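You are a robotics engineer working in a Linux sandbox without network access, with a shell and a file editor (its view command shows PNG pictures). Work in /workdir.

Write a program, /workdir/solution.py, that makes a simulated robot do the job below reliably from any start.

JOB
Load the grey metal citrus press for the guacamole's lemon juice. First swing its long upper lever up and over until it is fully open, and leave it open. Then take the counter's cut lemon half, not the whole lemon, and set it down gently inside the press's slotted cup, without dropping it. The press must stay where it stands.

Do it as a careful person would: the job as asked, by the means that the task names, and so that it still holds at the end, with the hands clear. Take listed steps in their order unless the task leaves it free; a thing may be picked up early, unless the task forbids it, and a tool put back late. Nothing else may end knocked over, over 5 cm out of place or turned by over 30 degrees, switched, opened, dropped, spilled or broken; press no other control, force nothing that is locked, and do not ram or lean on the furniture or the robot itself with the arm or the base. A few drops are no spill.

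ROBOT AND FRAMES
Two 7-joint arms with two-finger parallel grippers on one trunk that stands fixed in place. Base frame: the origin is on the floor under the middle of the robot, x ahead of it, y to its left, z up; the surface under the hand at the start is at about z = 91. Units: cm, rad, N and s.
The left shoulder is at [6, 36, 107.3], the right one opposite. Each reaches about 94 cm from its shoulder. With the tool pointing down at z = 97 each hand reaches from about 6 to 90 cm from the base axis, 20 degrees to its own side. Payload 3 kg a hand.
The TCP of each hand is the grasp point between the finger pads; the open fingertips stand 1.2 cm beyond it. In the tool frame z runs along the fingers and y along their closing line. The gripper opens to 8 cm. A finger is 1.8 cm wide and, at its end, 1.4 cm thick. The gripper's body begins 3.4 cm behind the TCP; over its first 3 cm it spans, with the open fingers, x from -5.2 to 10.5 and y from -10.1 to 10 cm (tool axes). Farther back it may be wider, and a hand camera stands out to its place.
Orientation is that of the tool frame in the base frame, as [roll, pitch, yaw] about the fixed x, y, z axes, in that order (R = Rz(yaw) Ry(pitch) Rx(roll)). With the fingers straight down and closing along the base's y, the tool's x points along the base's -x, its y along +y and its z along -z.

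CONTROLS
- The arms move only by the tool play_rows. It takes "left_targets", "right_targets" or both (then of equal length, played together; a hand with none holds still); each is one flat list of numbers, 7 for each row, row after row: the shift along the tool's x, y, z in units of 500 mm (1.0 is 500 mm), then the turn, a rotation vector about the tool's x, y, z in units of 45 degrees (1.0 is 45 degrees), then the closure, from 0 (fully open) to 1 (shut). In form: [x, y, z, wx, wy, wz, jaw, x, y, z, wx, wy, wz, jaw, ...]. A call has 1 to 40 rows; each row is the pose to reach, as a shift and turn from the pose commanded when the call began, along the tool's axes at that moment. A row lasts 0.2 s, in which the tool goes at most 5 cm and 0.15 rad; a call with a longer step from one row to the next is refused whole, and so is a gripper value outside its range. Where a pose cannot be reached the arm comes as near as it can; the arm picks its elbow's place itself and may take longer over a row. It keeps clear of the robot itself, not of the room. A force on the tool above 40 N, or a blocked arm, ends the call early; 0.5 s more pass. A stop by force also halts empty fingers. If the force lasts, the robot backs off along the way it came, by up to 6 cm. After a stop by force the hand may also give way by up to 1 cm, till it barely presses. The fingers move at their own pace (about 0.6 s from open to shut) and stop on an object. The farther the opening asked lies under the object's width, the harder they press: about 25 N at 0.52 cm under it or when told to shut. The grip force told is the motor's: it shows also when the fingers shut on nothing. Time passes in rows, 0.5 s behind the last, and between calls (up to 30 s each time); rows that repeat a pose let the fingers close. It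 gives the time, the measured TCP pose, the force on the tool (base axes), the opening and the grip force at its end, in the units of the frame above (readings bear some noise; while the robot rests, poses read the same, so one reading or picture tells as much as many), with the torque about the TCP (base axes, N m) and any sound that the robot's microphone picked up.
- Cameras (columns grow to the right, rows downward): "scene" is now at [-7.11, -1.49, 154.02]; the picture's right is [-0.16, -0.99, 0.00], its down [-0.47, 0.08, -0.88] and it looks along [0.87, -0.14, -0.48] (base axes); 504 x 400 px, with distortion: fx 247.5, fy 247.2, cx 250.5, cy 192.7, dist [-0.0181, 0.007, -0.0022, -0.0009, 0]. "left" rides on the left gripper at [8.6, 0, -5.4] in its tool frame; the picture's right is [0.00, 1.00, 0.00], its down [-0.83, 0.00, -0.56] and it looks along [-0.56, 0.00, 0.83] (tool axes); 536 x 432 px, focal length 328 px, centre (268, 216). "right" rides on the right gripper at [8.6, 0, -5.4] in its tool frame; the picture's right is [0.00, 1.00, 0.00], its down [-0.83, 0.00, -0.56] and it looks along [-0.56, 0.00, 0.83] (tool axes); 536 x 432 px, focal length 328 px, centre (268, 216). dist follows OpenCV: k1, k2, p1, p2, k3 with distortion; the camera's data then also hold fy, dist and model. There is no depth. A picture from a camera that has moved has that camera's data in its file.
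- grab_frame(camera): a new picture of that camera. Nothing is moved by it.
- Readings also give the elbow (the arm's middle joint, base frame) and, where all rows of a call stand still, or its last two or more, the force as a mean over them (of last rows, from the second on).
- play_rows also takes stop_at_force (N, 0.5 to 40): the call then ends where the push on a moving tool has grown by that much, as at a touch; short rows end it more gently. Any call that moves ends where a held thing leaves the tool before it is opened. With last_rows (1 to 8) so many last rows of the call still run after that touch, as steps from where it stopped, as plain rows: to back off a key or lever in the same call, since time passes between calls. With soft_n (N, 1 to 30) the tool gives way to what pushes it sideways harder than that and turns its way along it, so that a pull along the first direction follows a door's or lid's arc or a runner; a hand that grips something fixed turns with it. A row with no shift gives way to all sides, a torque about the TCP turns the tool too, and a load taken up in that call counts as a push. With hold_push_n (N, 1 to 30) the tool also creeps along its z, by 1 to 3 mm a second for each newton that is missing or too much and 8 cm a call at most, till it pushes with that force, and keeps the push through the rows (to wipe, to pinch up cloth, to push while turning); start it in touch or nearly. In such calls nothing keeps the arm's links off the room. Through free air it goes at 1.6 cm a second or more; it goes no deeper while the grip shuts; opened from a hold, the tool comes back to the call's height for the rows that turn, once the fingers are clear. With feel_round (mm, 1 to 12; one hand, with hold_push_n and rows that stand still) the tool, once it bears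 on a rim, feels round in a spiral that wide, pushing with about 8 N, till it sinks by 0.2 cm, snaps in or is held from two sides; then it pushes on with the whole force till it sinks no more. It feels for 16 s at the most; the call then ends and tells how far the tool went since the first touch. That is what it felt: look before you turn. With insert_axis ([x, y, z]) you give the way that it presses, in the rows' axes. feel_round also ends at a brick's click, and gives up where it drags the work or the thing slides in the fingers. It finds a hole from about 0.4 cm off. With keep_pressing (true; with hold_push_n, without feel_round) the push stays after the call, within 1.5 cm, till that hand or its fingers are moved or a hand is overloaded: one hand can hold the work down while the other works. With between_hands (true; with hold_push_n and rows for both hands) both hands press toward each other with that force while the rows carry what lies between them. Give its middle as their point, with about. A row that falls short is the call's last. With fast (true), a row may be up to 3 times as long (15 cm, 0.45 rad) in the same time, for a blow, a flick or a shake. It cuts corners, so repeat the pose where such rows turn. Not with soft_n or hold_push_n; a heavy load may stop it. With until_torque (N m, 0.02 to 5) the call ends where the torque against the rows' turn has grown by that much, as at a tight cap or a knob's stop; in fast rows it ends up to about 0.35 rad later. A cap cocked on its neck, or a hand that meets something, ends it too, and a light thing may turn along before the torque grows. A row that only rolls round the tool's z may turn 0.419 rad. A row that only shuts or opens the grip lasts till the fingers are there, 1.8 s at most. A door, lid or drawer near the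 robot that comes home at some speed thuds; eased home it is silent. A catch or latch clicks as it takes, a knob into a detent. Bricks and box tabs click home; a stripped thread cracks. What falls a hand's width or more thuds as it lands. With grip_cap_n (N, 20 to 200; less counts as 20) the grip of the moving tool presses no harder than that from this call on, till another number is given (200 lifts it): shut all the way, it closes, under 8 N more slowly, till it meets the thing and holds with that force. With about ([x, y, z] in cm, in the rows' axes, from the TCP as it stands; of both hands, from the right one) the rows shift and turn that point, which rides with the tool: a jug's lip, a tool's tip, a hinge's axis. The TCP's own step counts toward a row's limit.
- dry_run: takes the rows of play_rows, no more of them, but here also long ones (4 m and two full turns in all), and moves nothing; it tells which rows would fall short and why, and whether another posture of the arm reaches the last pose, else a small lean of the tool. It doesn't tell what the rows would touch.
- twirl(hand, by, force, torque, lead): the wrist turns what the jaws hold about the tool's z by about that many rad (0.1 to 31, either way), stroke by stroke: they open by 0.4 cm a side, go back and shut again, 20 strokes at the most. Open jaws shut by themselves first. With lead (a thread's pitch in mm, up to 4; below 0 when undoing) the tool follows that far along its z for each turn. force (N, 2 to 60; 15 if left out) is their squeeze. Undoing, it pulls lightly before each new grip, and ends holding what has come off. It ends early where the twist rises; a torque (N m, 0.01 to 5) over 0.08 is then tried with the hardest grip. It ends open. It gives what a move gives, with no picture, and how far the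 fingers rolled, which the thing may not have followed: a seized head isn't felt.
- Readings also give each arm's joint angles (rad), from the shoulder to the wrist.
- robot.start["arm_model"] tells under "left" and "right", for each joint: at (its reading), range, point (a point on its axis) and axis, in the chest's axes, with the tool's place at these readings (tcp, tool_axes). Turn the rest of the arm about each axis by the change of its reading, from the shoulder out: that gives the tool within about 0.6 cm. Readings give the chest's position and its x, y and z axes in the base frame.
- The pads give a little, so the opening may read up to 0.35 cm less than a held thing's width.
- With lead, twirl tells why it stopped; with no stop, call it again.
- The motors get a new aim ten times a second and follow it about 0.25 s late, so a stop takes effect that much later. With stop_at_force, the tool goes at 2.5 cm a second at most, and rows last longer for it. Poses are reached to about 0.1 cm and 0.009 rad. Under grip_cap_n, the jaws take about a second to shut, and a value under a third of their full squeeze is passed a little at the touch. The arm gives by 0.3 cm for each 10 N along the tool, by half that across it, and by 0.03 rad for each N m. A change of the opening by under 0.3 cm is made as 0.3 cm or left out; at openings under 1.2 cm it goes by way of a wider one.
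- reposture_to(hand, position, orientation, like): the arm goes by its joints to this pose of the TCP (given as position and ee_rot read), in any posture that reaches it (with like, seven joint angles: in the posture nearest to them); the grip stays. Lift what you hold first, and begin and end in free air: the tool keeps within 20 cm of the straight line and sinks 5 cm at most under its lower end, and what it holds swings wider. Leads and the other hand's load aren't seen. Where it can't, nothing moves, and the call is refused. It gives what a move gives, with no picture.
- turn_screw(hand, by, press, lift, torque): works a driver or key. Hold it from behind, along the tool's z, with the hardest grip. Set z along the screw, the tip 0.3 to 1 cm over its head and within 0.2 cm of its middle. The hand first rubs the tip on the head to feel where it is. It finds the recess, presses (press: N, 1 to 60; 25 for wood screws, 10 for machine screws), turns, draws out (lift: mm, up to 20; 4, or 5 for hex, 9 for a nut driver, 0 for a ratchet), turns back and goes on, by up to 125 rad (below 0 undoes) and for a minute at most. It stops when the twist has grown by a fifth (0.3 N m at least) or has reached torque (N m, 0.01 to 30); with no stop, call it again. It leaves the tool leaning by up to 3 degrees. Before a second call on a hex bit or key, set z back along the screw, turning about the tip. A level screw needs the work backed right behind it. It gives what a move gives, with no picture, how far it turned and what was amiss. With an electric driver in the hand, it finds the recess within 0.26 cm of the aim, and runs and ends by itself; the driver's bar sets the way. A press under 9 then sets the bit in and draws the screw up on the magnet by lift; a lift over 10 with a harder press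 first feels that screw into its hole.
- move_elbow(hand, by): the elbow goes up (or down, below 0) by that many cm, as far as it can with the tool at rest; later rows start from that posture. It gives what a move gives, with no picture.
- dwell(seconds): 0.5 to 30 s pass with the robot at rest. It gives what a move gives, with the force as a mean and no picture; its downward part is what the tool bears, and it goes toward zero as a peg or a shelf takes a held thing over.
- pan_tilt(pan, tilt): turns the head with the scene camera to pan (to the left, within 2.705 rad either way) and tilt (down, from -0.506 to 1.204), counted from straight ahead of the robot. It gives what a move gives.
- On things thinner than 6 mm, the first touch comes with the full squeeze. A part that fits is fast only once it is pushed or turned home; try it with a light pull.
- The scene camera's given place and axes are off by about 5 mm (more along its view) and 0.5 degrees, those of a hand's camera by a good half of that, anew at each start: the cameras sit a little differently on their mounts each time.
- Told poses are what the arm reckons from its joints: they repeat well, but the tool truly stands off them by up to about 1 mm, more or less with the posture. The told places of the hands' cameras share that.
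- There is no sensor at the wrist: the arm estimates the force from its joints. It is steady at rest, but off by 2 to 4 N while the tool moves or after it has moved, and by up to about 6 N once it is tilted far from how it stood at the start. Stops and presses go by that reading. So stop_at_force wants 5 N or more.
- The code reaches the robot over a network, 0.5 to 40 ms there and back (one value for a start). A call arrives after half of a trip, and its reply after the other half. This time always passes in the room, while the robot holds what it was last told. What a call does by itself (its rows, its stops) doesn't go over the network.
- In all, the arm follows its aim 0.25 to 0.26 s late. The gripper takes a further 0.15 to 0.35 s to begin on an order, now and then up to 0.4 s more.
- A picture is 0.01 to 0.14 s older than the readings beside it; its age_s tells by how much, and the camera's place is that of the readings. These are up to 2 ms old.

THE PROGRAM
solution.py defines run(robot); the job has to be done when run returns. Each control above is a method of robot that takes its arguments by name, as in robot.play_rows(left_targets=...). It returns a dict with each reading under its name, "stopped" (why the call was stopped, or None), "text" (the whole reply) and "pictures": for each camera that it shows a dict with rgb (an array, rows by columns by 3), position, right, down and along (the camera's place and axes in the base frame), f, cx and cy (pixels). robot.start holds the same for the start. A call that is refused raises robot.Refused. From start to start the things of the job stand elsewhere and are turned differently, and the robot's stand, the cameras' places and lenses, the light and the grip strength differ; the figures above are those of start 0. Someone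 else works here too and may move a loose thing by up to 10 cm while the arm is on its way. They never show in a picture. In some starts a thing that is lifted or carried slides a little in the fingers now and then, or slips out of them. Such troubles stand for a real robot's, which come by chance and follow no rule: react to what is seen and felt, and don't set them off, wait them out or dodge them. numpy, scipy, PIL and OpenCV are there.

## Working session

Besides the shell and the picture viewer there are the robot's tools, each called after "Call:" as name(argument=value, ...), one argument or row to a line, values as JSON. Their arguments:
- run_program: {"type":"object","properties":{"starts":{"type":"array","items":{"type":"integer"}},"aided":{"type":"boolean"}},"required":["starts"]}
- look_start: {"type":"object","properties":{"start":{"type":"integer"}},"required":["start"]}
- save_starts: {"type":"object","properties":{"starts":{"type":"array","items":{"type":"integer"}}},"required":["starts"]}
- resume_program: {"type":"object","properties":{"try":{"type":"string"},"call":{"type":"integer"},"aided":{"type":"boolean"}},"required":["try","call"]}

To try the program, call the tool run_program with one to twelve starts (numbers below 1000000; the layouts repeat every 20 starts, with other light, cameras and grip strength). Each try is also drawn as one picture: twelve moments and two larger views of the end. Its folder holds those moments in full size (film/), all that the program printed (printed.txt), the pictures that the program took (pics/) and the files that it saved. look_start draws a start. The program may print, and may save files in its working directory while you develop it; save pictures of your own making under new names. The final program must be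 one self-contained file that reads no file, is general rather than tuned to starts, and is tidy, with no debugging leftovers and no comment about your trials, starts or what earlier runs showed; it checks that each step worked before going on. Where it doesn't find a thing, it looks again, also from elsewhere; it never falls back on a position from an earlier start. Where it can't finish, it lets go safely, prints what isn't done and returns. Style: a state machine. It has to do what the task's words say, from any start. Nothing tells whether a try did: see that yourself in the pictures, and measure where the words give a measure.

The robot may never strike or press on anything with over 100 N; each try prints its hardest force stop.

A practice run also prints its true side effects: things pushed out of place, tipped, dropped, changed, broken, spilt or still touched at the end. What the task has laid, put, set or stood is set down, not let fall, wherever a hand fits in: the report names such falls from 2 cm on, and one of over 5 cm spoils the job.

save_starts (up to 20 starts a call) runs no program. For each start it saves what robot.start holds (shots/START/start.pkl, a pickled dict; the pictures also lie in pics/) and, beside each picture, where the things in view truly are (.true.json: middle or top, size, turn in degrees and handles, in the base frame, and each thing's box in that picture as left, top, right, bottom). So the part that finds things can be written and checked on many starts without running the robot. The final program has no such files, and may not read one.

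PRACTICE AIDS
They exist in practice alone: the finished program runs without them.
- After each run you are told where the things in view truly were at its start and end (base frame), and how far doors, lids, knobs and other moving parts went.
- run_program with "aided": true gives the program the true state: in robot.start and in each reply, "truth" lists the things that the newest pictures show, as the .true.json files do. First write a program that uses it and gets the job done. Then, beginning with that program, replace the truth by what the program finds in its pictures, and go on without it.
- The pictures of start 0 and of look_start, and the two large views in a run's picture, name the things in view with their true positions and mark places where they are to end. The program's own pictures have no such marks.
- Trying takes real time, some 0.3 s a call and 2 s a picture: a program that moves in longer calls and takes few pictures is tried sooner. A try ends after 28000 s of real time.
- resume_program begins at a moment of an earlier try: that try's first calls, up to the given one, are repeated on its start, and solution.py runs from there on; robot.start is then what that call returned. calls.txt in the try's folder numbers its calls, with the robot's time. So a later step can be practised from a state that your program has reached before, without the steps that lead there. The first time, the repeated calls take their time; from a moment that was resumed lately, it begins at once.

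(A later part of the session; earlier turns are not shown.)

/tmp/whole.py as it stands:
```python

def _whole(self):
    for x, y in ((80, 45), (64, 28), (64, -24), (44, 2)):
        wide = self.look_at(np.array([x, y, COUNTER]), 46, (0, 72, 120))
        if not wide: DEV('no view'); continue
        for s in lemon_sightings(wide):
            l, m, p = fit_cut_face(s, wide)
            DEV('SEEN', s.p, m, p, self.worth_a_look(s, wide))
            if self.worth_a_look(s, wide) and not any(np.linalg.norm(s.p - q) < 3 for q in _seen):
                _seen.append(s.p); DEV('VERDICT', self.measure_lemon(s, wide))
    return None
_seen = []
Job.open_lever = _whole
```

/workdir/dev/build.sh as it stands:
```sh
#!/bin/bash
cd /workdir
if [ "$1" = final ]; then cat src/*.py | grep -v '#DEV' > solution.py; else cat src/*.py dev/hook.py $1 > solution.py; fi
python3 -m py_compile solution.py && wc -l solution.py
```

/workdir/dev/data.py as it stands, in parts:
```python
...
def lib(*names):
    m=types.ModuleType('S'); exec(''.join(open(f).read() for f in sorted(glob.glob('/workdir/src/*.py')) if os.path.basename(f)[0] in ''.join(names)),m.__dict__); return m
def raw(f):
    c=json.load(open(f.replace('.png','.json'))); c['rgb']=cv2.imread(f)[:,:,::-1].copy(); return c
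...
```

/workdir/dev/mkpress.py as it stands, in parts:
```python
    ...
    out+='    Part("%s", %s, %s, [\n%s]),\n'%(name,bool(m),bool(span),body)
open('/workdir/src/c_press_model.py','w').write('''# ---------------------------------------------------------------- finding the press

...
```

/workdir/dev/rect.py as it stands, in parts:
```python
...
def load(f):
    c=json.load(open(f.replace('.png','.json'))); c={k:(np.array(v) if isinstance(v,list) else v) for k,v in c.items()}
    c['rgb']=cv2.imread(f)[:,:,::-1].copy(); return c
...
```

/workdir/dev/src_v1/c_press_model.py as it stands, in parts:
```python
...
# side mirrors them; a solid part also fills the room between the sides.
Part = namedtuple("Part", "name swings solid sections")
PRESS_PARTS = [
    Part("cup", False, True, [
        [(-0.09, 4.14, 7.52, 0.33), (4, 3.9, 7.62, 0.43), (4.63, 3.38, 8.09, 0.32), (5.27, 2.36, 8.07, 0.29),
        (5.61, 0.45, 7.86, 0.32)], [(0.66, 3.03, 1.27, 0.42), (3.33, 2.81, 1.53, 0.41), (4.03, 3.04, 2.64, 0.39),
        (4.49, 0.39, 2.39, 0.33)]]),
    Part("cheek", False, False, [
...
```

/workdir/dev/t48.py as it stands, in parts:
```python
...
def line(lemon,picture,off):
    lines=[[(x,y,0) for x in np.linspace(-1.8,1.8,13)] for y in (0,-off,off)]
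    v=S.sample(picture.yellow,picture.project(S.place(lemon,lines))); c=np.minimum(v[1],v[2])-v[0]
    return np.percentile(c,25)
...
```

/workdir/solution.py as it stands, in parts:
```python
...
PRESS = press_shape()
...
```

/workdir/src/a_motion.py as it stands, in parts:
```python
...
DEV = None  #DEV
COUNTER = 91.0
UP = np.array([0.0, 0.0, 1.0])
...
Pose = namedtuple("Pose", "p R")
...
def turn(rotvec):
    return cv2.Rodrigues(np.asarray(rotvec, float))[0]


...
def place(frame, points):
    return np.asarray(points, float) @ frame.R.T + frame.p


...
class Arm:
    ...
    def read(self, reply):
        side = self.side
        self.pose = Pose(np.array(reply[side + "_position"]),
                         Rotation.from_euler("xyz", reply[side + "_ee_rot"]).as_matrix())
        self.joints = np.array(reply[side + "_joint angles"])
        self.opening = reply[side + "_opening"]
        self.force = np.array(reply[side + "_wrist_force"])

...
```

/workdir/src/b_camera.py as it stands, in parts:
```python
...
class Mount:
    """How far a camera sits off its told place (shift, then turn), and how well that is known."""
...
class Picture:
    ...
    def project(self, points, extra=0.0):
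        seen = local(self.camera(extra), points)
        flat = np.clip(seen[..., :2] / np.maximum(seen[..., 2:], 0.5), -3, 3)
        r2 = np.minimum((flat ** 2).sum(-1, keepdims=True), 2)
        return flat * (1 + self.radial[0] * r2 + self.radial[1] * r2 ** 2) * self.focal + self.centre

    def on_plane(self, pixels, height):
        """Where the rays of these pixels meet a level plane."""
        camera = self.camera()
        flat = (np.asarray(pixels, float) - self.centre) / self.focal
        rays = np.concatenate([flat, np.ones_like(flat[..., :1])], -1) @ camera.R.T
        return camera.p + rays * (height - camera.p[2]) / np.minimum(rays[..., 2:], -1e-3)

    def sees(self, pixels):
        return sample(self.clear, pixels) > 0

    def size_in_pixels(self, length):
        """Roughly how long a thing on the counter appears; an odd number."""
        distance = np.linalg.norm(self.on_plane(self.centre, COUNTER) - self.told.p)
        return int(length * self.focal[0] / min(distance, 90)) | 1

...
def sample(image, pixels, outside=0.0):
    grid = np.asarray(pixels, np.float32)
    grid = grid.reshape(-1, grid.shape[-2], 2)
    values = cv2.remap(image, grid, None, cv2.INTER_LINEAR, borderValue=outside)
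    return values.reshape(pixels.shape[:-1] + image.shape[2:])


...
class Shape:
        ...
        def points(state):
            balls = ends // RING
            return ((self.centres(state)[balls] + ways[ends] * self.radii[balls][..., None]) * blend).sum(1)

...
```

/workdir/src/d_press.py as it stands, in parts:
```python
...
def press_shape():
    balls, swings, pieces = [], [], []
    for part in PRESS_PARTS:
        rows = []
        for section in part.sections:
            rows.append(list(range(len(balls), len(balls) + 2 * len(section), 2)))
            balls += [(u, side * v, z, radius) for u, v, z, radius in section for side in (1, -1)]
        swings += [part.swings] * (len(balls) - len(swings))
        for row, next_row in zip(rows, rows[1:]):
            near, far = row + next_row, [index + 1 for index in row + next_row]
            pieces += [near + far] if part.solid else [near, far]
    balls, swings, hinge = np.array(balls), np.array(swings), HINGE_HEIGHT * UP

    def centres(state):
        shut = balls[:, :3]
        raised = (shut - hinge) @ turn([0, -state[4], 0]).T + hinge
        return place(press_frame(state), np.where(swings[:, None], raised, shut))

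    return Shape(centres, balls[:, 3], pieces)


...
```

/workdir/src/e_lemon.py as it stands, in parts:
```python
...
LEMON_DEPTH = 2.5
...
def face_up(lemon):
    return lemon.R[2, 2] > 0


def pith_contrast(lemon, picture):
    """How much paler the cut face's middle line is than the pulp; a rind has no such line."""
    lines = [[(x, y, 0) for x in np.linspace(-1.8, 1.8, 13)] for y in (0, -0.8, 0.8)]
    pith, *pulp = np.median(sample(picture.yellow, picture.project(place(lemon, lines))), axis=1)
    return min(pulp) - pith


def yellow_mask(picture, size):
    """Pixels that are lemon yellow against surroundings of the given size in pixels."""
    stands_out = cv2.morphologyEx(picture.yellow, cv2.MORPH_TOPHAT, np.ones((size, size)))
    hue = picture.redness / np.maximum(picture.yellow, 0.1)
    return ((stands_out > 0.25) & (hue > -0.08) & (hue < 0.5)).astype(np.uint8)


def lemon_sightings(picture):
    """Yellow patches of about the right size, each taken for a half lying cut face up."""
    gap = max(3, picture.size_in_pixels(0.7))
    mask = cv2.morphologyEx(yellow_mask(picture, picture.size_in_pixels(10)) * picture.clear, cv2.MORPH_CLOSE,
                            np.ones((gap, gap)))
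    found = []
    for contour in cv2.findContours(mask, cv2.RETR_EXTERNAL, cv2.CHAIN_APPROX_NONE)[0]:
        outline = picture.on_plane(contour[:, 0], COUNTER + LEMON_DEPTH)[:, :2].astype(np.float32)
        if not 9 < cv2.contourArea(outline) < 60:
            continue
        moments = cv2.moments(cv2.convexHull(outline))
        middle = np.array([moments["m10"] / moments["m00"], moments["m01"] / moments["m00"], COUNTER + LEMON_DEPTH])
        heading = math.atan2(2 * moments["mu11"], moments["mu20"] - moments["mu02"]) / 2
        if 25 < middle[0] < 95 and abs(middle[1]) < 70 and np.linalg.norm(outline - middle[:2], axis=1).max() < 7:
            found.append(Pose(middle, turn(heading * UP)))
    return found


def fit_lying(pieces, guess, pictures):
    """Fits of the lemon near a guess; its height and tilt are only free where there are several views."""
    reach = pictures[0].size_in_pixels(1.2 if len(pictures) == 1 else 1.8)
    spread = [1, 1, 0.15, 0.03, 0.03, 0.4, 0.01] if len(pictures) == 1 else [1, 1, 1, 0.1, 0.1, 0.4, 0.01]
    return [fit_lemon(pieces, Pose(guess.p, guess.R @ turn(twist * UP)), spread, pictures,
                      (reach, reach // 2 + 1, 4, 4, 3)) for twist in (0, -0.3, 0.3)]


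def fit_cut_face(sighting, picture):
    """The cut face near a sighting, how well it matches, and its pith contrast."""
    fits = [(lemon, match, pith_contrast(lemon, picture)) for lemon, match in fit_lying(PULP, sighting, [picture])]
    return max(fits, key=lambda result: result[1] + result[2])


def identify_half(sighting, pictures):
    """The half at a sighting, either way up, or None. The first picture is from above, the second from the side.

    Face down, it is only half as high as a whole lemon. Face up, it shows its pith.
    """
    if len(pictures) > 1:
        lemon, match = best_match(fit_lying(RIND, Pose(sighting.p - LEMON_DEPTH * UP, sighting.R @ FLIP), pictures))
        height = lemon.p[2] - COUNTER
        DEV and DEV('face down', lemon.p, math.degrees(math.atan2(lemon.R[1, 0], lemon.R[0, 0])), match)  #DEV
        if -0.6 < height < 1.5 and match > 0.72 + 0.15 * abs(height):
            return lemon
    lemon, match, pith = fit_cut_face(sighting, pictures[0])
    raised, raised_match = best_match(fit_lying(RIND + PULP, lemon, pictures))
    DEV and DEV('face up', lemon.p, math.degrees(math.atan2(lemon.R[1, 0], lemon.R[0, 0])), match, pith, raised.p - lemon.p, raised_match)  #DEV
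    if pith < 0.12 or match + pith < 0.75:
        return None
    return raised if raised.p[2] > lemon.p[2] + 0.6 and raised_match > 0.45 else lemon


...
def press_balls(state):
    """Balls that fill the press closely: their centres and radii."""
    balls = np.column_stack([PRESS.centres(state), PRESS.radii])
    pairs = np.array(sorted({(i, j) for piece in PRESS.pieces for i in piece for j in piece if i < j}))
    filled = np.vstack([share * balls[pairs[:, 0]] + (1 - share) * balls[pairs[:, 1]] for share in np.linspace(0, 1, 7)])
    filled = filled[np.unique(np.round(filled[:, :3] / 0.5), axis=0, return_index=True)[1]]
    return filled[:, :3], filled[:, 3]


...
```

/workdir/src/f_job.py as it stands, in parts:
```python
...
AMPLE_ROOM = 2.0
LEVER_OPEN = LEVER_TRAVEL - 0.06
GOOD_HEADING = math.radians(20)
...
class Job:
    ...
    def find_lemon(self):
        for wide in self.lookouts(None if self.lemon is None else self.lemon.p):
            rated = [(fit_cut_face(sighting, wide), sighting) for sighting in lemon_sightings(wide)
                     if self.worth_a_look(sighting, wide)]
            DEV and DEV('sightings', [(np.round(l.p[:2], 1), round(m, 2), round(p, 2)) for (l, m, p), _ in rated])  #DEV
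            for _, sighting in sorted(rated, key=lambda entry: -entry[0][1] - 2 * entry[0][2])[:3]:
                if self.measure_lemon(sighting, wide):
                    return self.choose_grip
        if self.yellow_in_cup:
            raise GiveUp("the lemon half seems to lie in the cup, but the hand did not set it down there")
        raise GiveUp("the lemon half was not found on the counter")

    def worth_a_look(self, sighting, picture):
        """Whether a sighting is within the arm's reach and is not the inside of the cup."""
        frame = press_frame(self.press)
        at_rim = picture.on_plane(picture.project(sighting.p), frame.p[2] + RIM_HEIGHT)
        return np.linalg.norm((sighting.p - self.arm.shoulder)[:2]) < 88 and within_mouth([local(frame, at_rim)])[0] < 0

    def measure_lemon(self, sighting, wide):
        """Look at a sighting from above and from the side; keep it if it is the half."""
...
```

```bash
cd /workdir; python3 - <<'E'
f='src/e_lemon.py'; s=open(f).read()
a=s.index('def pith_contrast'); b=s.index('def fit_lying')
s=s[:a]+'''def pith_contrast(lemon, picture):
    """How much paler a thin line along most of the cut face is than the pulp; a rind has no such line."""
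    lines = [[(x, y, 0) for x in np.linspace(-1.8, 1.8, 13)] for y in (0, -0.45, 0.45)]
    pith, *pulp = sample(picture.yellow, picture.project(place(lemon, lines)))
    return np.percentile(np.minimum(*pulp) - pith, 25)


def yellow_patches(picture):
    """The outlines of what is lemon yellow against its surroundings; first the strong ones, then the pale."""
    size, gap = picture.size_in_pixels(10), max(3, picture.size_in_pixels(0.7))
    stands_out = cv2.morphologyEx(picture.yellow, cv2.MORPH_TOPHAT, np.ones((size, size)))
    hue = picture.redness / np.maximum(picture.yellow, 0.1)
    for least in (0.22, 0.15):
        mask = picture.clear * ((stands_out > least) & (hue > -0.08) & (hue < 0.5))
        mask = cv2.morphologyEx(mask, cv2.MORPH_CLOSE, np.ones((gap, gap)))
        yield from cv2.findContours(mask, cv2.RETR_EXTERNAL, cv2.CHAIN_APPROX_NONE)[0]


def lemon_sightings(picture):
    """Yellow patches of about the right size, each taken for a half lying cut face up."""
    found = []
    for patch in yellow_patches(picture):
        outline = picture.on_plane(patch[:, 0], COUNTER + LEMON_DEPTH)[:, :2].astype(np.float32)
        if not 9 < cv2.contourArea(outline) < 60:
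            continue
        moments = cv2.moments(cv2.convexHull(outline))
        middle = np.array([moments["m10"] / moments["m00"], moments["m01"] / moments["m00"], COUNTER + LEMON_DEPTH])
        heading = math.atan2(2 * moments["mu11"], moments["mu20"] - moments["mu02"]) / 2
        compact = np.linalg.norm(outline - middle[:2], axis=1).max() < 7
        new = all(np.linalg.norm(middle - other.p) > 3 for other in found)
        if compact and new and 25 < middle[0] < 95 and abs(middle[1]) < 70:
            found.append(Pose(middle, turn(heading * UP)))
    return found


'''+s[b:]
s=s.replace("if pith < 0.12 or match + pith < 0.75:","if pith < 0.07 or match + pith < 0.75:")
open(f,'w').write(s)
E
cd dev; cat > t49.py <<'E'
from data import *
S=lib('abcde')
W,P=pickle.load(open('lem.pkl','rb'))
if sys.argv[1]=='w':
  bad=0;n=0;mar=[]
  for l,t in W:
    mt=S.Mount(); mt.error=np.array(l['mount']); p=S.Picture(raw(l['file']),mt,l['gap'])
    if not all(p.sees(p.project(t+np.array([[3,0,1],[-3,0,1],[0,3,1],[0,-3,1]])))): continue
    r=[(m+2*pi,np.linalg.norm((s.p-t)[:2]),m,pi) for s in S.lemon_sightings(p) for _,m,pi in [S.fit_cut_face(s,p)]]; r.sort(reverse=True); n+=1
    if not r or r[0][1]>2: print(l['file'][8:],t,np.round(r,2).tolist())
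  print(n)
else:
  R=[]
  for n,l,l2,t in P:
    mt=S.Mount(); mt.error=np.array(l['mount']); ps=[S.Picture(raw(k['file']),mt,k['gap']) for k in (l,l2)]
    s=min(S.lemon_sightings(ps[0]),key=lambda s:np.linalg.norm(s.p-t))
    lem=S.identify_half(s,ps); _,m,pi=S.fit_cut_face(s,ps[0])
    if lem is None or not S.face_up(lem) or n=='lemon': print(n,l['file'][8:22],None if lem is None else ('up' if S.face_up(lem) else 'down',(lem.p-t).round(1)),round(m,2),round(pi,2))
    else: R.append([*(lem.p-t),m,pi])
  print(len(R),np.percentile(R,[0,50,100],axis=0).round(2))
E
(python3 t49.py w > /tmp/o1 & python3 t49.py c > /tmp/o2; wait; cat /tmp/o1 /tmp/o2)
```

```text
016_start0/pics/092_left.png [60.  -4.  91.9] [[0.32, 51.81, 0.32, 0.0], [0.21, 0.69, 1.0, -0.4], [0.11, 34.44, 0.14, -0.02], [0.1, 30.62, 0.11, -0.01], [0.08, 33.86, 0.1, -0.01], [-0.02, 30.14, 0.04, -0.03]]
016_start6/pics/094_left.png [64.1 -0.1 91.9] [[0.36, 45.44, 0.41, -0.02], [0.26, 34.35, 0.28, -0.01], [0.12, 0.62, 0.95, -0.41], [0.02, 31.81, 0.04, -0.01]]
016_start7/pics/064_left.png [69.8  8.9 92.6] [[0.4, 33.47, 0.42, -0.01], [0.3, 34.68, 0.38, -0.04], [0.26, 0.45, 0.46, -0.1], [0.02, 24.32, 0.02, 0.0], [-0.0, 34.72, 0.01, -0.01]]
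117
lemon half 016_start0/pic ('down', array([ 0.1, -0.1, -1. ])) 0.97 -0.42
lemon half 016_start0/pic ('down', array([ 0.1, -0. , -1. ])) 0.97 -0.54
lemon half 016_start6/pic ('down', array([ 0.1, -0.2, -1. ])) 0.92 0.01
lemon half 016_start6/pic ('down', array([ 0. , -0.1, -1. ])) 0.95 -0.44
lemon half 016_start9/pic ('down', array([ 0.1,  0. , -0.9])) 0.73 -0.46
lemon half 016_start9/pic ('down', array([ 0.1,  0. , -0.9])) 0.73 -0.46
lemon half 016_start9/pic ('down', array([ 0. ,  0. , -0.9])) 0.78 -0.4
lemon half 016_start9/pic ('down', array([ 0. ,  0. , -0.9])) 0.73 -0.44
lemon half 016_start9/pic ('down', array([ 0. ,  0. , -0.9])) 0.77 -0.44
lemon half 016_start9/pic ('down', array([ 0. ,  0. , -0.9])) 0.72 -0.36
lemon half 016_start9/pic ('down', array([ 0.,  0., -1.])) 0.72 -0.4
lemon half 016_start9/pic ('down', array([ 0. ,  0. , -0.9])) 0.77 -0.45
lemon half 016_start9/pic ('down', array([ 0. ,  0. , -0.9])) 0.78 -0.4
lemon 020_start0/pic None 0.72 -0.05
lemon 020_start3/pic None 0.73 -0.07
lemon 020_start5/pic None 0.75 -0.06
39 [[-0.08 -0.24  0.88  0.75  0.18]
 [ 0.04 -0.03  0.89  0.91  0.28]
 [ 0.17  0.11  0.9   0.98  0.38]]
```

```bash
cd /workdir; python3 - <<'E'
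f='src/f_job.py'; s=open(f).read()
old=s[s.index('            rated = [(fit_cut_face(sighting, wide), sighting)'):s.index('                if self.measure_lemon(sighting, wide):')]
new='''            sightings = [sighting for sighting in lemon_sightings(wide) if self.worth_a_look(sighting, wide)]
            DEV and DEV('sightings', [(np.round(s.p[:2], 1), likeness(s, wide)) for s in sightings])  #DEV
            for sighting in sorted(sightings, key=lambda sighting: -likeness(sighting, wide))[:3]:
'''
s=s.replace(old,new); open(f,'w').write(s)
f='src/e_lemon.py'; s=open(f).read()
s=s.replace('''def identify_half(''','''def likeness(sighting, picture):
    _, match, pith = fit_cut_face(sighting, picture)
    return match + 2 * max(pith, 0)


def identify_half(''')
open(f,'w').write(s)
E
sed -i 's/((80, 45), (64, 28), (64, -24), (44, 2))/((80, 45),)/' /tmp/whole.py; dev/build.sh /tmp/whole.py
```

```text
1208 solution.py
```

Call:
run_program(
  starts=[12,138,7,13,20471],
  aided=true,
)

```text
start 12: the program ran to its end; ended at 54 s after 32 calls; force stops 0; side effects: none; picture: runs/021_start12/film.png
truly, at the start (base frame, cm): citrus press lever middle [82.4, -1.5, 99.4], turned to 143.0 degrees (shut 143.0, open 0.0); lemon half middle [76.9, 18.6, 92.6]; citrus press cup top [81.3, -3.7, 93.6], turned -117.0 degrees; potato masher middle [58.0, 32.0, 94.0], turned 95.0 degrees; fork middle [66.5, 31.0, 92.1], turned 88.0 degrees
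truly, at the end (base frame, cm): citrus press lever middle [82.4, -1.5, 99.4], turned to 143.0 degrees (shut 143.0, open 0.0); lemon half middle [76.9, 18.6, 92.6]; citrus press cup top [81.3, -3.7, 93.6], turned -117.0 degrees; potato masher middle [58.0, 32.0, 94.0], turned 95.0 degrees; fork middle [66.5, 31.0, 92.1], turned 88.0 degrees; citrus press middle [84.1, 1.9, 96.0], turned -117.0 degrees; slotted strainer middle [82.2, -2.3, 96.2], turned -117.0 degrees; plastic board middle [84.0, 43.0, 91.5], turned -90.0 degrees; pepper mill head middle [30.0, -50.0, 105.3], turned to 0.0 degrees (shut 0.0, open 360.0); peeled avocado half middle [70.8, -19.7, 92.9]; peeled avocado half middle [77.2, -19.8, 92.9]; tablespoon middle [82.6, -21.5, 97.2], turned 169.0 degrees; peeled avocado half middle [71.9, -23.5, 95.0]; tomato piece middle [76.9, -22.7, 95.3]; lemon middle [90.0, 52.0, 94.9], turned -60.0 degrees; tomato piece middle [79.1, -22.3, 95.3]
truly, parts that move: citrus press lever turns from 143 (shut) to 0 (open) degrees: 143 at the start, 143 to 143 on the way, 143 at the end; pepper mill head turns from 0 (shut) to 360 (open) degrees: 0 at the start, 0 to 0 on the way, 0 at the end

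start 138: the program ran to its end; ended at 45 s after 22 calls; force stops 0; side effects: none; picture: runs/021_start138/film.png
truly, at the start (base frame, cm): citrus press lever middle [82.4, -1.6, 99.4], turned to 143.0 degrees (shut 143.0, open 0.0); lemon half middle [67.2, -5.3, 92.6]; potato masher middle [58.0, 32.0, 94.0], turned 95.0 degrees; peeled avocado half middle [71.9, -23.5, 95.0]; tomato piece middle [74.0, -29.0, 96.0]; peeled avocado half middle [67.4, -26.4, 92.9]; tomato piece middle [74.5, -26.2, 95.5]; green chilli piece middle [73.3, -28.6, 95.4]; tomato piece middle [73.7, -27.6, 95.4]; peeled avocado half middle [70.8, -19.7, 92.9]; tomato piece middle [73.3, -30.1, 95.4]; tomato piece middle [75.4, -27.7, 95.8]; tomato piece middle [75.6, -29.8, 96.3]; green chilli piece middle [74.6, -30.7, 96.0]; fork middle [66.5, 31.0, 92.1], turned 88.0 degrees; tomato piece middle [76.6, -28.4, 96.2]
truly, at the end (base frame, cm): citrus press lever middle [82.4, -1.6, 99.4], turned to 143.0 degrees (shut 143.0, open 0.0); lemon half middle [67.2, -5.3, 92.6]; citrus press cup top [81.3, -3.7, 93.6], turned -117.0 degrees; potato masher middle [58.0, 32.0, 94.0], turned 95.0 degrees; fork middle [66.5, 31.0, 92.1], turned 88.0 degrees; shot glass middle [64.0, 53.0, 94.0], turned -90.0 degrees; dip dish middle [55.0, 63.0, 92.5], turned -90.0 degrees; plastic board middle [84.0, 43.0, 91.5], turned -90.0 degrees
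truly, parts that move: citrus press lever turns from 143 (shut) to 0 (open) degrees: 143 at the start, 143 to 143 on the way, 143 at the end

start 7: the program ran to its end; ended at 49 s after 26 calls; force stops 0; side effects: none; picture: runs/021_start7/film.png
truly, at the start (base frame, cm): citrus press lever middle [82.4, -1.5, 99.4], turned to 143.0 degrees (shut 143.0, open 0.0); lemon half middle [58.4, 13.6, 92.6]; potato masher middle [58.0, 32.0, 94.0], turned 95.0 degrees; fork middle [66.5, 31.0, 92.1], turned 88.0 degrees
truly, at the end (base frame, cm): citrus press lever middle [82.4, -1.5, 99.4], turned to 143.0 degrees (shut 143.0, open 0.0); lemon half middle [58.4, 13.6, 92.6]; citrus press cup top [81.3, -3.7, 93.6], turned -117.0 degrees; potato masher middle [58.0, 32.0, 94.0], turned 95.0 degrees; fork middle [66.5, 31.0, 92.1], turned 88.0 degrees; shot glass middle [64.0, 53.0, 94.0], turned -90.0 degrees; dip dish middle [55.0, 63.0, 92.5], turned -90.0 degrees; pepper mill head middle [30.0, -50.0, 105.3], turned to 0.0 degrees (shut 0.0, open 360.0); plastic board middle [84.0, 43.0, 91.5], turned -90.0 degrees
truly, parts that move: citrus press lever turns from 143 (shut) to 0 (open) degrees: 143 at the start, 143 to 143 on the way, 143 at the end; pepper mill head turns from 0 (shut) to 360 (open) degrees: 0 at the start, 0 to 0 on the way, 0 at the end

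start 13: the program ran to its end; ended at 41 s after 18 calls; force stops 0; side effects: none; picture: runs/021_start13/film.png
truly, at the start (base frame, cm): citrus press lever middle [82.4, -1.5, 99.4], turned to 143.0 degrees (shut 143.0, open 0.0); lemon half middle [68.3, 4.3, 92.6]
truly, at the end (base frame, cm): citrus press lever middle [82.4, -1.5, 99.4], turned to 143.0 degrees (shut 143.0, open 0.0); lemon half middle [68.3, 4.3, 92.6]; citrus press cup top [81.3, -3.7, 93.6], turned -117.0 degrees; plastic board middle [84.0, 43.0, 91.5], turned -90.0 degrees; lemon middle [90.0, 52.0, 94.9], turned -60.0 degrees; shot glass middle [64.0, 53.0, 94.0], turned -90.0 degrees; fork middle [66.5, 31.0, 92.1], turned 88.0 degrees; potato masher middle [58.0, 32.0, 94.0], turned 95.0 degrees; dip dish middle [55.0, 63.0, 92.5], turned -90.0 degrees; serving bowl middle [84.0, 79.0, 96.0], turned -90.0 degrees; pepper mill head middle [30.0, -50.0, 105.3], turned to 0.0 degrees (shut 0.0, open 360.0); peel bowl middle [58.0, 82.0, 94.4], turned -90.0 degrees
truly, parts that move: citrus press lever turns from 143 (shut) to 0 (open) degrees: 143 at the start, 143 to 143 on the way, 143 at the end; pepper mill head turns from 0 (shut) to 360 (open) degrees: 0 at the start, 0 to 0 on the way, 0 at the end

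start 20471: the program ran to its end; ended at 41 s after 20 calls; force stops 0; side effects: none; picture: runs/021_start20471/film.png
truly, at the start (base frame, cm): citrus press lever middle [82.4, -6.6, 99.4], turned to 143.0 degrees (shut 143.0, open 0.0); lemon half middle [62.2, -7.9, 92.6]; peeled avocado half middle [71.9, -28.5, 95.0]; potato masher middle [58.0, 27.0, 94.0], turned 95.0 degrees; tomato piece middle [74.5, -31.2, 95.5]; tomato piece middle [74.0, -34.0, 96.0]; peeled avocado half middle [67.4, -31.4, 92.9]; green chilli piece middle [73.3, -33.6, 95.4]; tomato piece middle [73.7, -32.6, 95.4]; peeled avocado half middle [70.8, -24.7, 92.9]; tomato piece middle [75.4, -32.7, 95.8]; tomato piece middle [73.3, -35.1, 95.4]; tomato piece middle [75.6, -34.8, 96.3]; green chilli piece middle [74.6, -35.7, 96.0]; tomato piece middle [76.9, -27.7, 95.3]; tomato piece middle [75.9, -29.9, 95.1]
truly, at the end (base frame, cm): citrus press lever middle [82.4, -6.6, 99.4], turned to 143.0 degrees (shut 143.0, open 0.0); lemon half middle [62.2, -7.9, 92.6]; citrus press cup top [81.3, -8.7, 93.6], turned -117.0 degrees; shot glass middle [64.0, 48.0, 94.0], turned -90.0 degrees; potato masher middle [58.0, 27.0, 94.0], turned 95.0 degrees; fork middle [66.5, 26.0, 92.1], turned 88.0 degrees; dip dish middle [55.0, 58.0, 92.5], turned -90.0 degrees; plastic board middle [84.0, 38.0, 91.5], turned -90.0 degrees; pepper mill head middle [30.0, -55.0, 105.3], turned to 0.0 degrees (shut 0.0, open 360.0); lemon middle [90.0, 47.0, 94.9], turned -60.0 degrees; peel bowl middle [58.0, 77.0, 94.4], turned -90.0 degrees
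truly, parts that move: citrus press lever turns from 143 (shut) to 0 (open) degrees: 143 at the start, 143 to 143 on the way, 143 at the end; pepper mill head turns from 0 (shut) to 360 (open) degrees: 0 at the start, 0 to 0 on the way, 0 at the end
```

```bash
cd /workdir; for d in runs/021_*; do echo == $d; grep -E 'SEEN|VERDICT|face |no view|no route|SHORT' $d/dev.txt | cut -c7-110; done
```

```text
== runs/021_start12
SEEN [55.54 29.94 93.50] 0.05 -0.01 True
face down [69.17 31.59 91.92] 102.62 0.07
face up [68.01 31.89 93.50] 87.46 0.10 -0.01 [0.05 -0.36 -0.18] 0.03
VERDICT False
SEEN [76.60 19.20 93.50] 0.49 0.09 True
face down [76.82 18.57 92.39] -64.45 0.70
face up [76.92 18.56 93.49] -74.49 0.95 0.32 [-0.07 0.04 0.07] 0.73
VERDICT True
SEEN [91.10 51.89 93.50] 0.57 -0.08 True
face down [90.23 52.23 92.96] -86.45 0.56
face up [89.59 51.78 93.50] -68.24 0.69 -0.11 [-0.11 -0.15 1.72] 0.44
VERDICT False
SEEN [86.39 11.87 93.50] 0.00 -0.13 True
face down [76.55 18.56 92.73] -80.05 0.73
face up [76.96 18.51 93.47] -76.70 0.98 0.48 [-0.00 0.08 -0.02] 0.77
VERDICT True
== runs/021_start13
SEEN [91.04 52.01 93.50] 0.64 -0.09 True
face down [89.66 52.16 93.49] -79.79 0.55
face up [89.28 51.89 93.50] -69.30 0.71 -0.02 [0.03 -0.32 1.80] 0.38
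VERDICT False
== runs/021_start138
SEEN [91.09 51.98 93.50] 0.66 -0.10 True
face down [89.95 52.08 93.52] -83.18 0.55
face up [89.33 52.02 93.50] -70.93 0.71 -0.06 [0.00 -0.38 1.85] 0.42
VERDICT False
SEEN [85.71 12.10 93.50] 0.00 -0.10 True
VERDICT False
SEEN [55.44 30.77 93.50] 0.05 -0.00 True
VERDICT False
== runs/021_start20471
SEEN [91.10 46.81 93.50] 0.67 -0.18 True
face down [89.74 47.07 93.43] -81.69 0.56
face up [89.24 46.90 93.50] -74.14 0.67 -0.06 [-0.04 -0.18 1.77] 0.36
VERDICT False
SEEN [60.92 43.45 93.50] 0.05 -0.01 True
VERDICT False
== runs/021_start7
SEEN [91.09 51.97 93.50] 0.64 -0.06 True
face down [89.94 52.11 93.36] -85.32 0.55
face up [89.31 52.04 93.50] -75.00 0.68 -0.08 [0.29 0.25 1.20] 0.38
VERDICT False
SEEN [86.20 11.22 93.50] 0.00 0.04 True
VERDICT False
SEEN [55.82 30.31 93.50] 0.03 -0.01 True
VERDICT False
SEEN [62.03 34.29 93.50] 0.05 -0.00 True
face down [62.57 33.08 91.72] -79.89 0.05
face up [61.66 33.06 93.50] -91.56 0.04 -0.00 [0.78 0.43 -0.53] 0.03
VERDICT False
```

```bash
cd /workdir; python3 - <<'E'
f='src/f_job.py'; s=open(f).read()
old=s[s.index('            sightings = [sighting for sighting in lemon_sightings(wide)'):s.index('                    return self.choose_grip')]
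new='''            rated = [(likeness(seen, wide), seen) for seen in lemon_sightings(wide) if self.worth_a_look(seen, wide)]
            DEV and DEV('sightings', [(np.round(s.p[:2], 1), r) for r, s in rated])  #DEV
            for rating, sighting in sorted(rated, key=lambda entry: -entry[0])[:3]:
                if rating > 0.15 and self.measure_lemon(sighting, wide):
'''
s=s.replace(old,new); open(f,'w').write(s)

import re
f='src/c_press_model.py'; s=open(f).read()
a=s.index('Part = namedtuple'); b=s.index('LEVER_TRAVEL') if 'LEVER_TRAVEL' in s else len(s)
ns={}; exec('from collections import namedtuple\n'+s[a:b],ns)
out='Part = namedtuple("Part", "swings solid sections")\nPRESS_PARTS = {\n'
for p in ns['PRESS_PARTS']:
    out+='    "%s": Part(swings=%s, solid=%s, sections=[\n'%(p.name,p.swings,p.solid)
    for i,sec in enumerate(p.sections):
        items=['(%s)'%', '.join('%g'%v for v in ball) for ball in sec]
        rows=[', '.join(items[k:k+3]) for k in range(0,len(items),3)] if len(items)>4 else [', '.join(items)]
        out+='        ['+',\n         '.join(rows)+']'+(']),\n' if i==len(p.sections)-1 else ',\n')
    
out+='}\n'
open(f,'w').write(s[:a]+out+s[b:])
f='src/d_press.py'; s=open(f).read(); s=s.replace('for part in PRESS_PARTS:','for part in PRESS_PARTS.values():'); open(f,'w').write(s)
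E
cat src/c_press_model.py; dev/build.sh final; awk 'length>120{print NR": "$0}' solution.py; python3 -m pyflakes solution.py; python3 -m pycodestyle --max-line-length=120 solution.py 2>&1 | head -20; grep -n -B3 '^# -----' solution.py | cut -c1-90
```

```text
# ---------------------------------------------------------------- finding the press

# A part is a row of cross-sections, each a few balls (u, v, z, radius) on the side v > 0. The other
# side mirrors them; a solid part also fills the room between the sides.
Part = namedtuple("Part", "swings solid sections")
PRESS_PARTS = {
    "cup": Part(swings=False, solid=True, sections=[
        [(-0.09, 4.14, 7.52, 0.33), (4, 3.9, 7.62, 0.43), (4.63, 3.38, 8.09, 0.32),
         (5.27, 2.36, 8.07, 0.29), (5.61, 0.45, 7.86, 0.32)],
        [(0.66, 3.03, 1.27, 0.42), (3.33, 2.81, 1.53, 0.41), (4.03, 3.04, 2.64, 0.39), (4.49, 0.39, 2.39, 0.33)]]),
    "cheek": Part(swings=False, solid=False, sections=[
        [(-0.39, 4.58, 9.48, 0.4)],
        [(0.05, 4.01, 6.88, 0.4), (2.45, 3.74, 8.05, 0.46)],
        [(0.52, 3.29, 2.55, 0.37), (2.08, 2.89, 1.7, 0.38)],
        [(0.71, 3.32, 0.22, 0.58)]]),
    "hinge": Part(swings=False, solid=True, sections=[
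        [(0, 4.44, 9.25, 0.61)],
        [(0.37, 4.07, 7.98, 0.41)]]),
    "tab": Part(swings=False, solid=True, sections=[
        [(6.39, 0.54, 8.33, 0.2)],
        [(7.72, 0.32, 7.46, 0.18)]]),
    "handle": Part(swings=False, solid=True, sections=[
        [(5.99, 0.51, 6.31, 0.43), (5.07, 0.2, 3.12, 0.4)],
        [(7.19, 0.25, 5.29, 0.37), (7.01, 0.02, 3.54, 0.33)],
        [(9.35, 0.17, 4.04, 0.3), (9.41, 0.02, 3.38, 0.33)],
        [(11.92, 0.05, 3.1, 0.57)],
        [(15.1, 0.18, 2.91, 0.66)],
        [(17.43, 0.01, 2.96, 0.6)]]),
    "leg": Part(swings=False, solid=False, sections=[
        [(17.95, 0.11, 3.06, 0.55)],
        [(18.09, 1.81, 2.27, 0.51)],
        [(18.14, 3.52, 1.29, 0.2)],
        [(18.18, 4.14, 0.14, 0.68)]]),
    "plate": Part(swings=True, solid=True, sections=[
        [(0.56, 3.6, 9.73, 0.27), (1.39, 2.99, 6.24, 0.27)],
        [(1.72, 2.13, 4.89, 0.31), (1.87, 0.79, 4.04, 0.4)]]),
    "lever": Part(swings=True, solid=True, sections=[
        [(1.29, 0.16, 8.7, 0.32), (2.37, 0.19, 6.89, 0.28)],
        [(3.36, 0.21, 10.76, 0.3), (3.92, 0.18, 9.12, 0.35)],
        [(5.02, 0.31, 11.86, 0.23), (4.92, 0.33, 10.07, 0.3)],
        [(6.51, 0.4, 12.24, 0.16), (6.46, 0.27, 10.67, 0.32)],
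        [(7.95, 0.32, 11.71, 0.22), (7.47, 0.21, 10.22, 0.3)],
        [(10.21, 0.42, 9.31, 0.24), (9.76, 0.45, 8.4, 0.22)],
        [(11.96, 0.22, 7.91, 0.67)],
        [(14.54, 0.5, 7.45, 0.58)],
        [(16.82, 0.47, 7.11, 0.59)],
        [(18.35, 0.31, 6.97, 0.42)]]),
}
1167 solution.py
434:             J = np.column_stack([((picture.project(points(state + nudge[:count]), nudge[count:]) - pixels) * normals).sum(1)
750:     filled = np.vstack([share * balls[pairs[:, 0]] + (1 - share) * balls[pairs[:, 1]] for share in np.linspace(0, 1, 7)])
python3.13: No module named pycodestyle
23-    """The job cannot be finished."""
24-
25-
26:# ---------------------------------------------------------------- geometry
--
93-    return poses
94-
95-
96:# ---------------------------------------------------------------- the arms
--
199-    return compose(Pose(target + distance * back, R), inverse(HAND_CAMERA))
200-
201-
202:# ---------------------------------------------------------------- poses of the hand
--
254-CUP_WAY = [(3, 1, 7.5), (1, 0, 6), (0.8, 0, 4.5), (0.3, 0, 2), (0, 0, 0)]
255-
256-
257:# ---------------------------------------------------------------- cameras and outline
--
451-    return max(fits, key=lambda result: result[1])
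452-
453-
454:# ---------------------------------------------------------------- finding the press
--
577-    return state if match > 0.65 else None
578-
579-
580:# ---------------------------------------------------------------- finding the lemon h
--
694-    return best_match(fits)
695-
696-
697:# ---------------------------------------------------------------- the lemon and the c
--
726-    return np.sum(depth > 0) / 16, np.sum((depth < -0.3) & (depth > -3)) / 16
727-
728-
729:# ---------------------------------------------------------------- room for the hand
--
775-    return cv2.erode((seen & ~busy).astype(np.uint8), cv2.getStructuringElement(cv2.MO
776-
777-
778:# ---------------------------------------------------------------- the job
python3.13: No module named pyflakes
```

```bash
cd /workdir; python3 - <<'E'
f='src/b_camera.py'; s=open(f).read()
s=s.replace('''            J = np.column_stack([((picture.project(points(state + nudge[:count]), nudge[count:]) - pixels) * normals).sum(1)
                                 for nudge in nudges]) / 1e-3
''','''            nudged = np.array([picture.project(points(state + nudge[:count]), nudge[count:]) for nudge in nudges])
            J = ((nudged - pixels) * normals).sum(2).T / 1e-3
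''')
open(f,'w').write(s)
f='src/e_lemon.py'; s=open(f).read()
s=s.replace('''    pairs = np.array(sorted({(i, j) for piece in PRESS.pieces for i in piece for j in piece if i < j}))
    filled = np.vstack([share * balls[pairs[:, 0]] + (1 - share) * balls[pairs[:, 1]] for share in np.linspace(0, 1, 7)])
''','''    first, second = np.transpose(sorted({(i, j) for piece in PRESS.pieces for i in piece for j in piece if i < j}))
    filled = np.vstack([share * balls[first] + (1 - share) * balls[second] for share in np.linspace(0, 1, 7)])
''')
open(f,'w').write(s)
E
dev/build.sh final; awk 'length>120{print NR": "$0}' solution.py; python3 - <<'E'
import ast,re
src=open('/workdir/solution.py').read(); t=ast.parse(src)
import collections
words=collections.Counter(re.findall(r'[A-Za-z_]\w*',src))
defs=[n.name for n in ast.walk(t) if isinstance(n,(ast.FunctionDef,ast.ClassDef))]+[x.id for n in ast.walk(t) if isinstance(n,ast.Assign) for tg in n.targets for x in ast.walk(tg) if isinstance(x,ast.Name) and isinstance(x.ctx,ast.Store)]+[x.attr for x in ast.walk(t) if isinstance(x,ast.Attribute) and isinstance(x.ctx,ast.Store)]
print(sorted({d for d in defs if words[d]<2}))
for fn in ast.walk(t):
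    if isinstance(fn,ast.FunctionDef):
        st={x.id for x in ast.walk(fn) if isinstance(x,ast.Name) and isinstance(x.ctx,ast.Store)}|{a.arg for a in fn.args.args}
        ld={x.id for x in ast.walk(fn) if isinstance(x,ast.Name) and isinstance(x.ctx,ast.Load)}
        if st-ld-{'_','self'}: print(fn.name,st-ld-{'_','self'})
print(words['force'],words['DEV'],words['truth'],words['open'])
E
grep -n 'self.force\|\.force' solution.py; grep -n 'open(' solution.py
```

```text
1167 solution.py
['force']
1 0 0 7
120:        self.force = np.array(reply[side + "_wrist_force"])
```

```bash
cd /workdir; sed -i 's/^        self.force = np.array(reply\[side + "_wrist_force"\])$/&  #DEV/' src/a_motion.py; sed -i 's/    return max(fits, key=lambda result: result\[1\])$/    return max(fits, key=lambda result: result[1], default=(None, 0.0))/' src/b_camera.py; dev/build.sh final; grep -n 'force = \|default=' solution.py; cp solution.py dev/solution_v3.py
```

```text
1166 solution.py
450:    return max(fits, key=lambda result: result[1], default=(None, 0.0))
```

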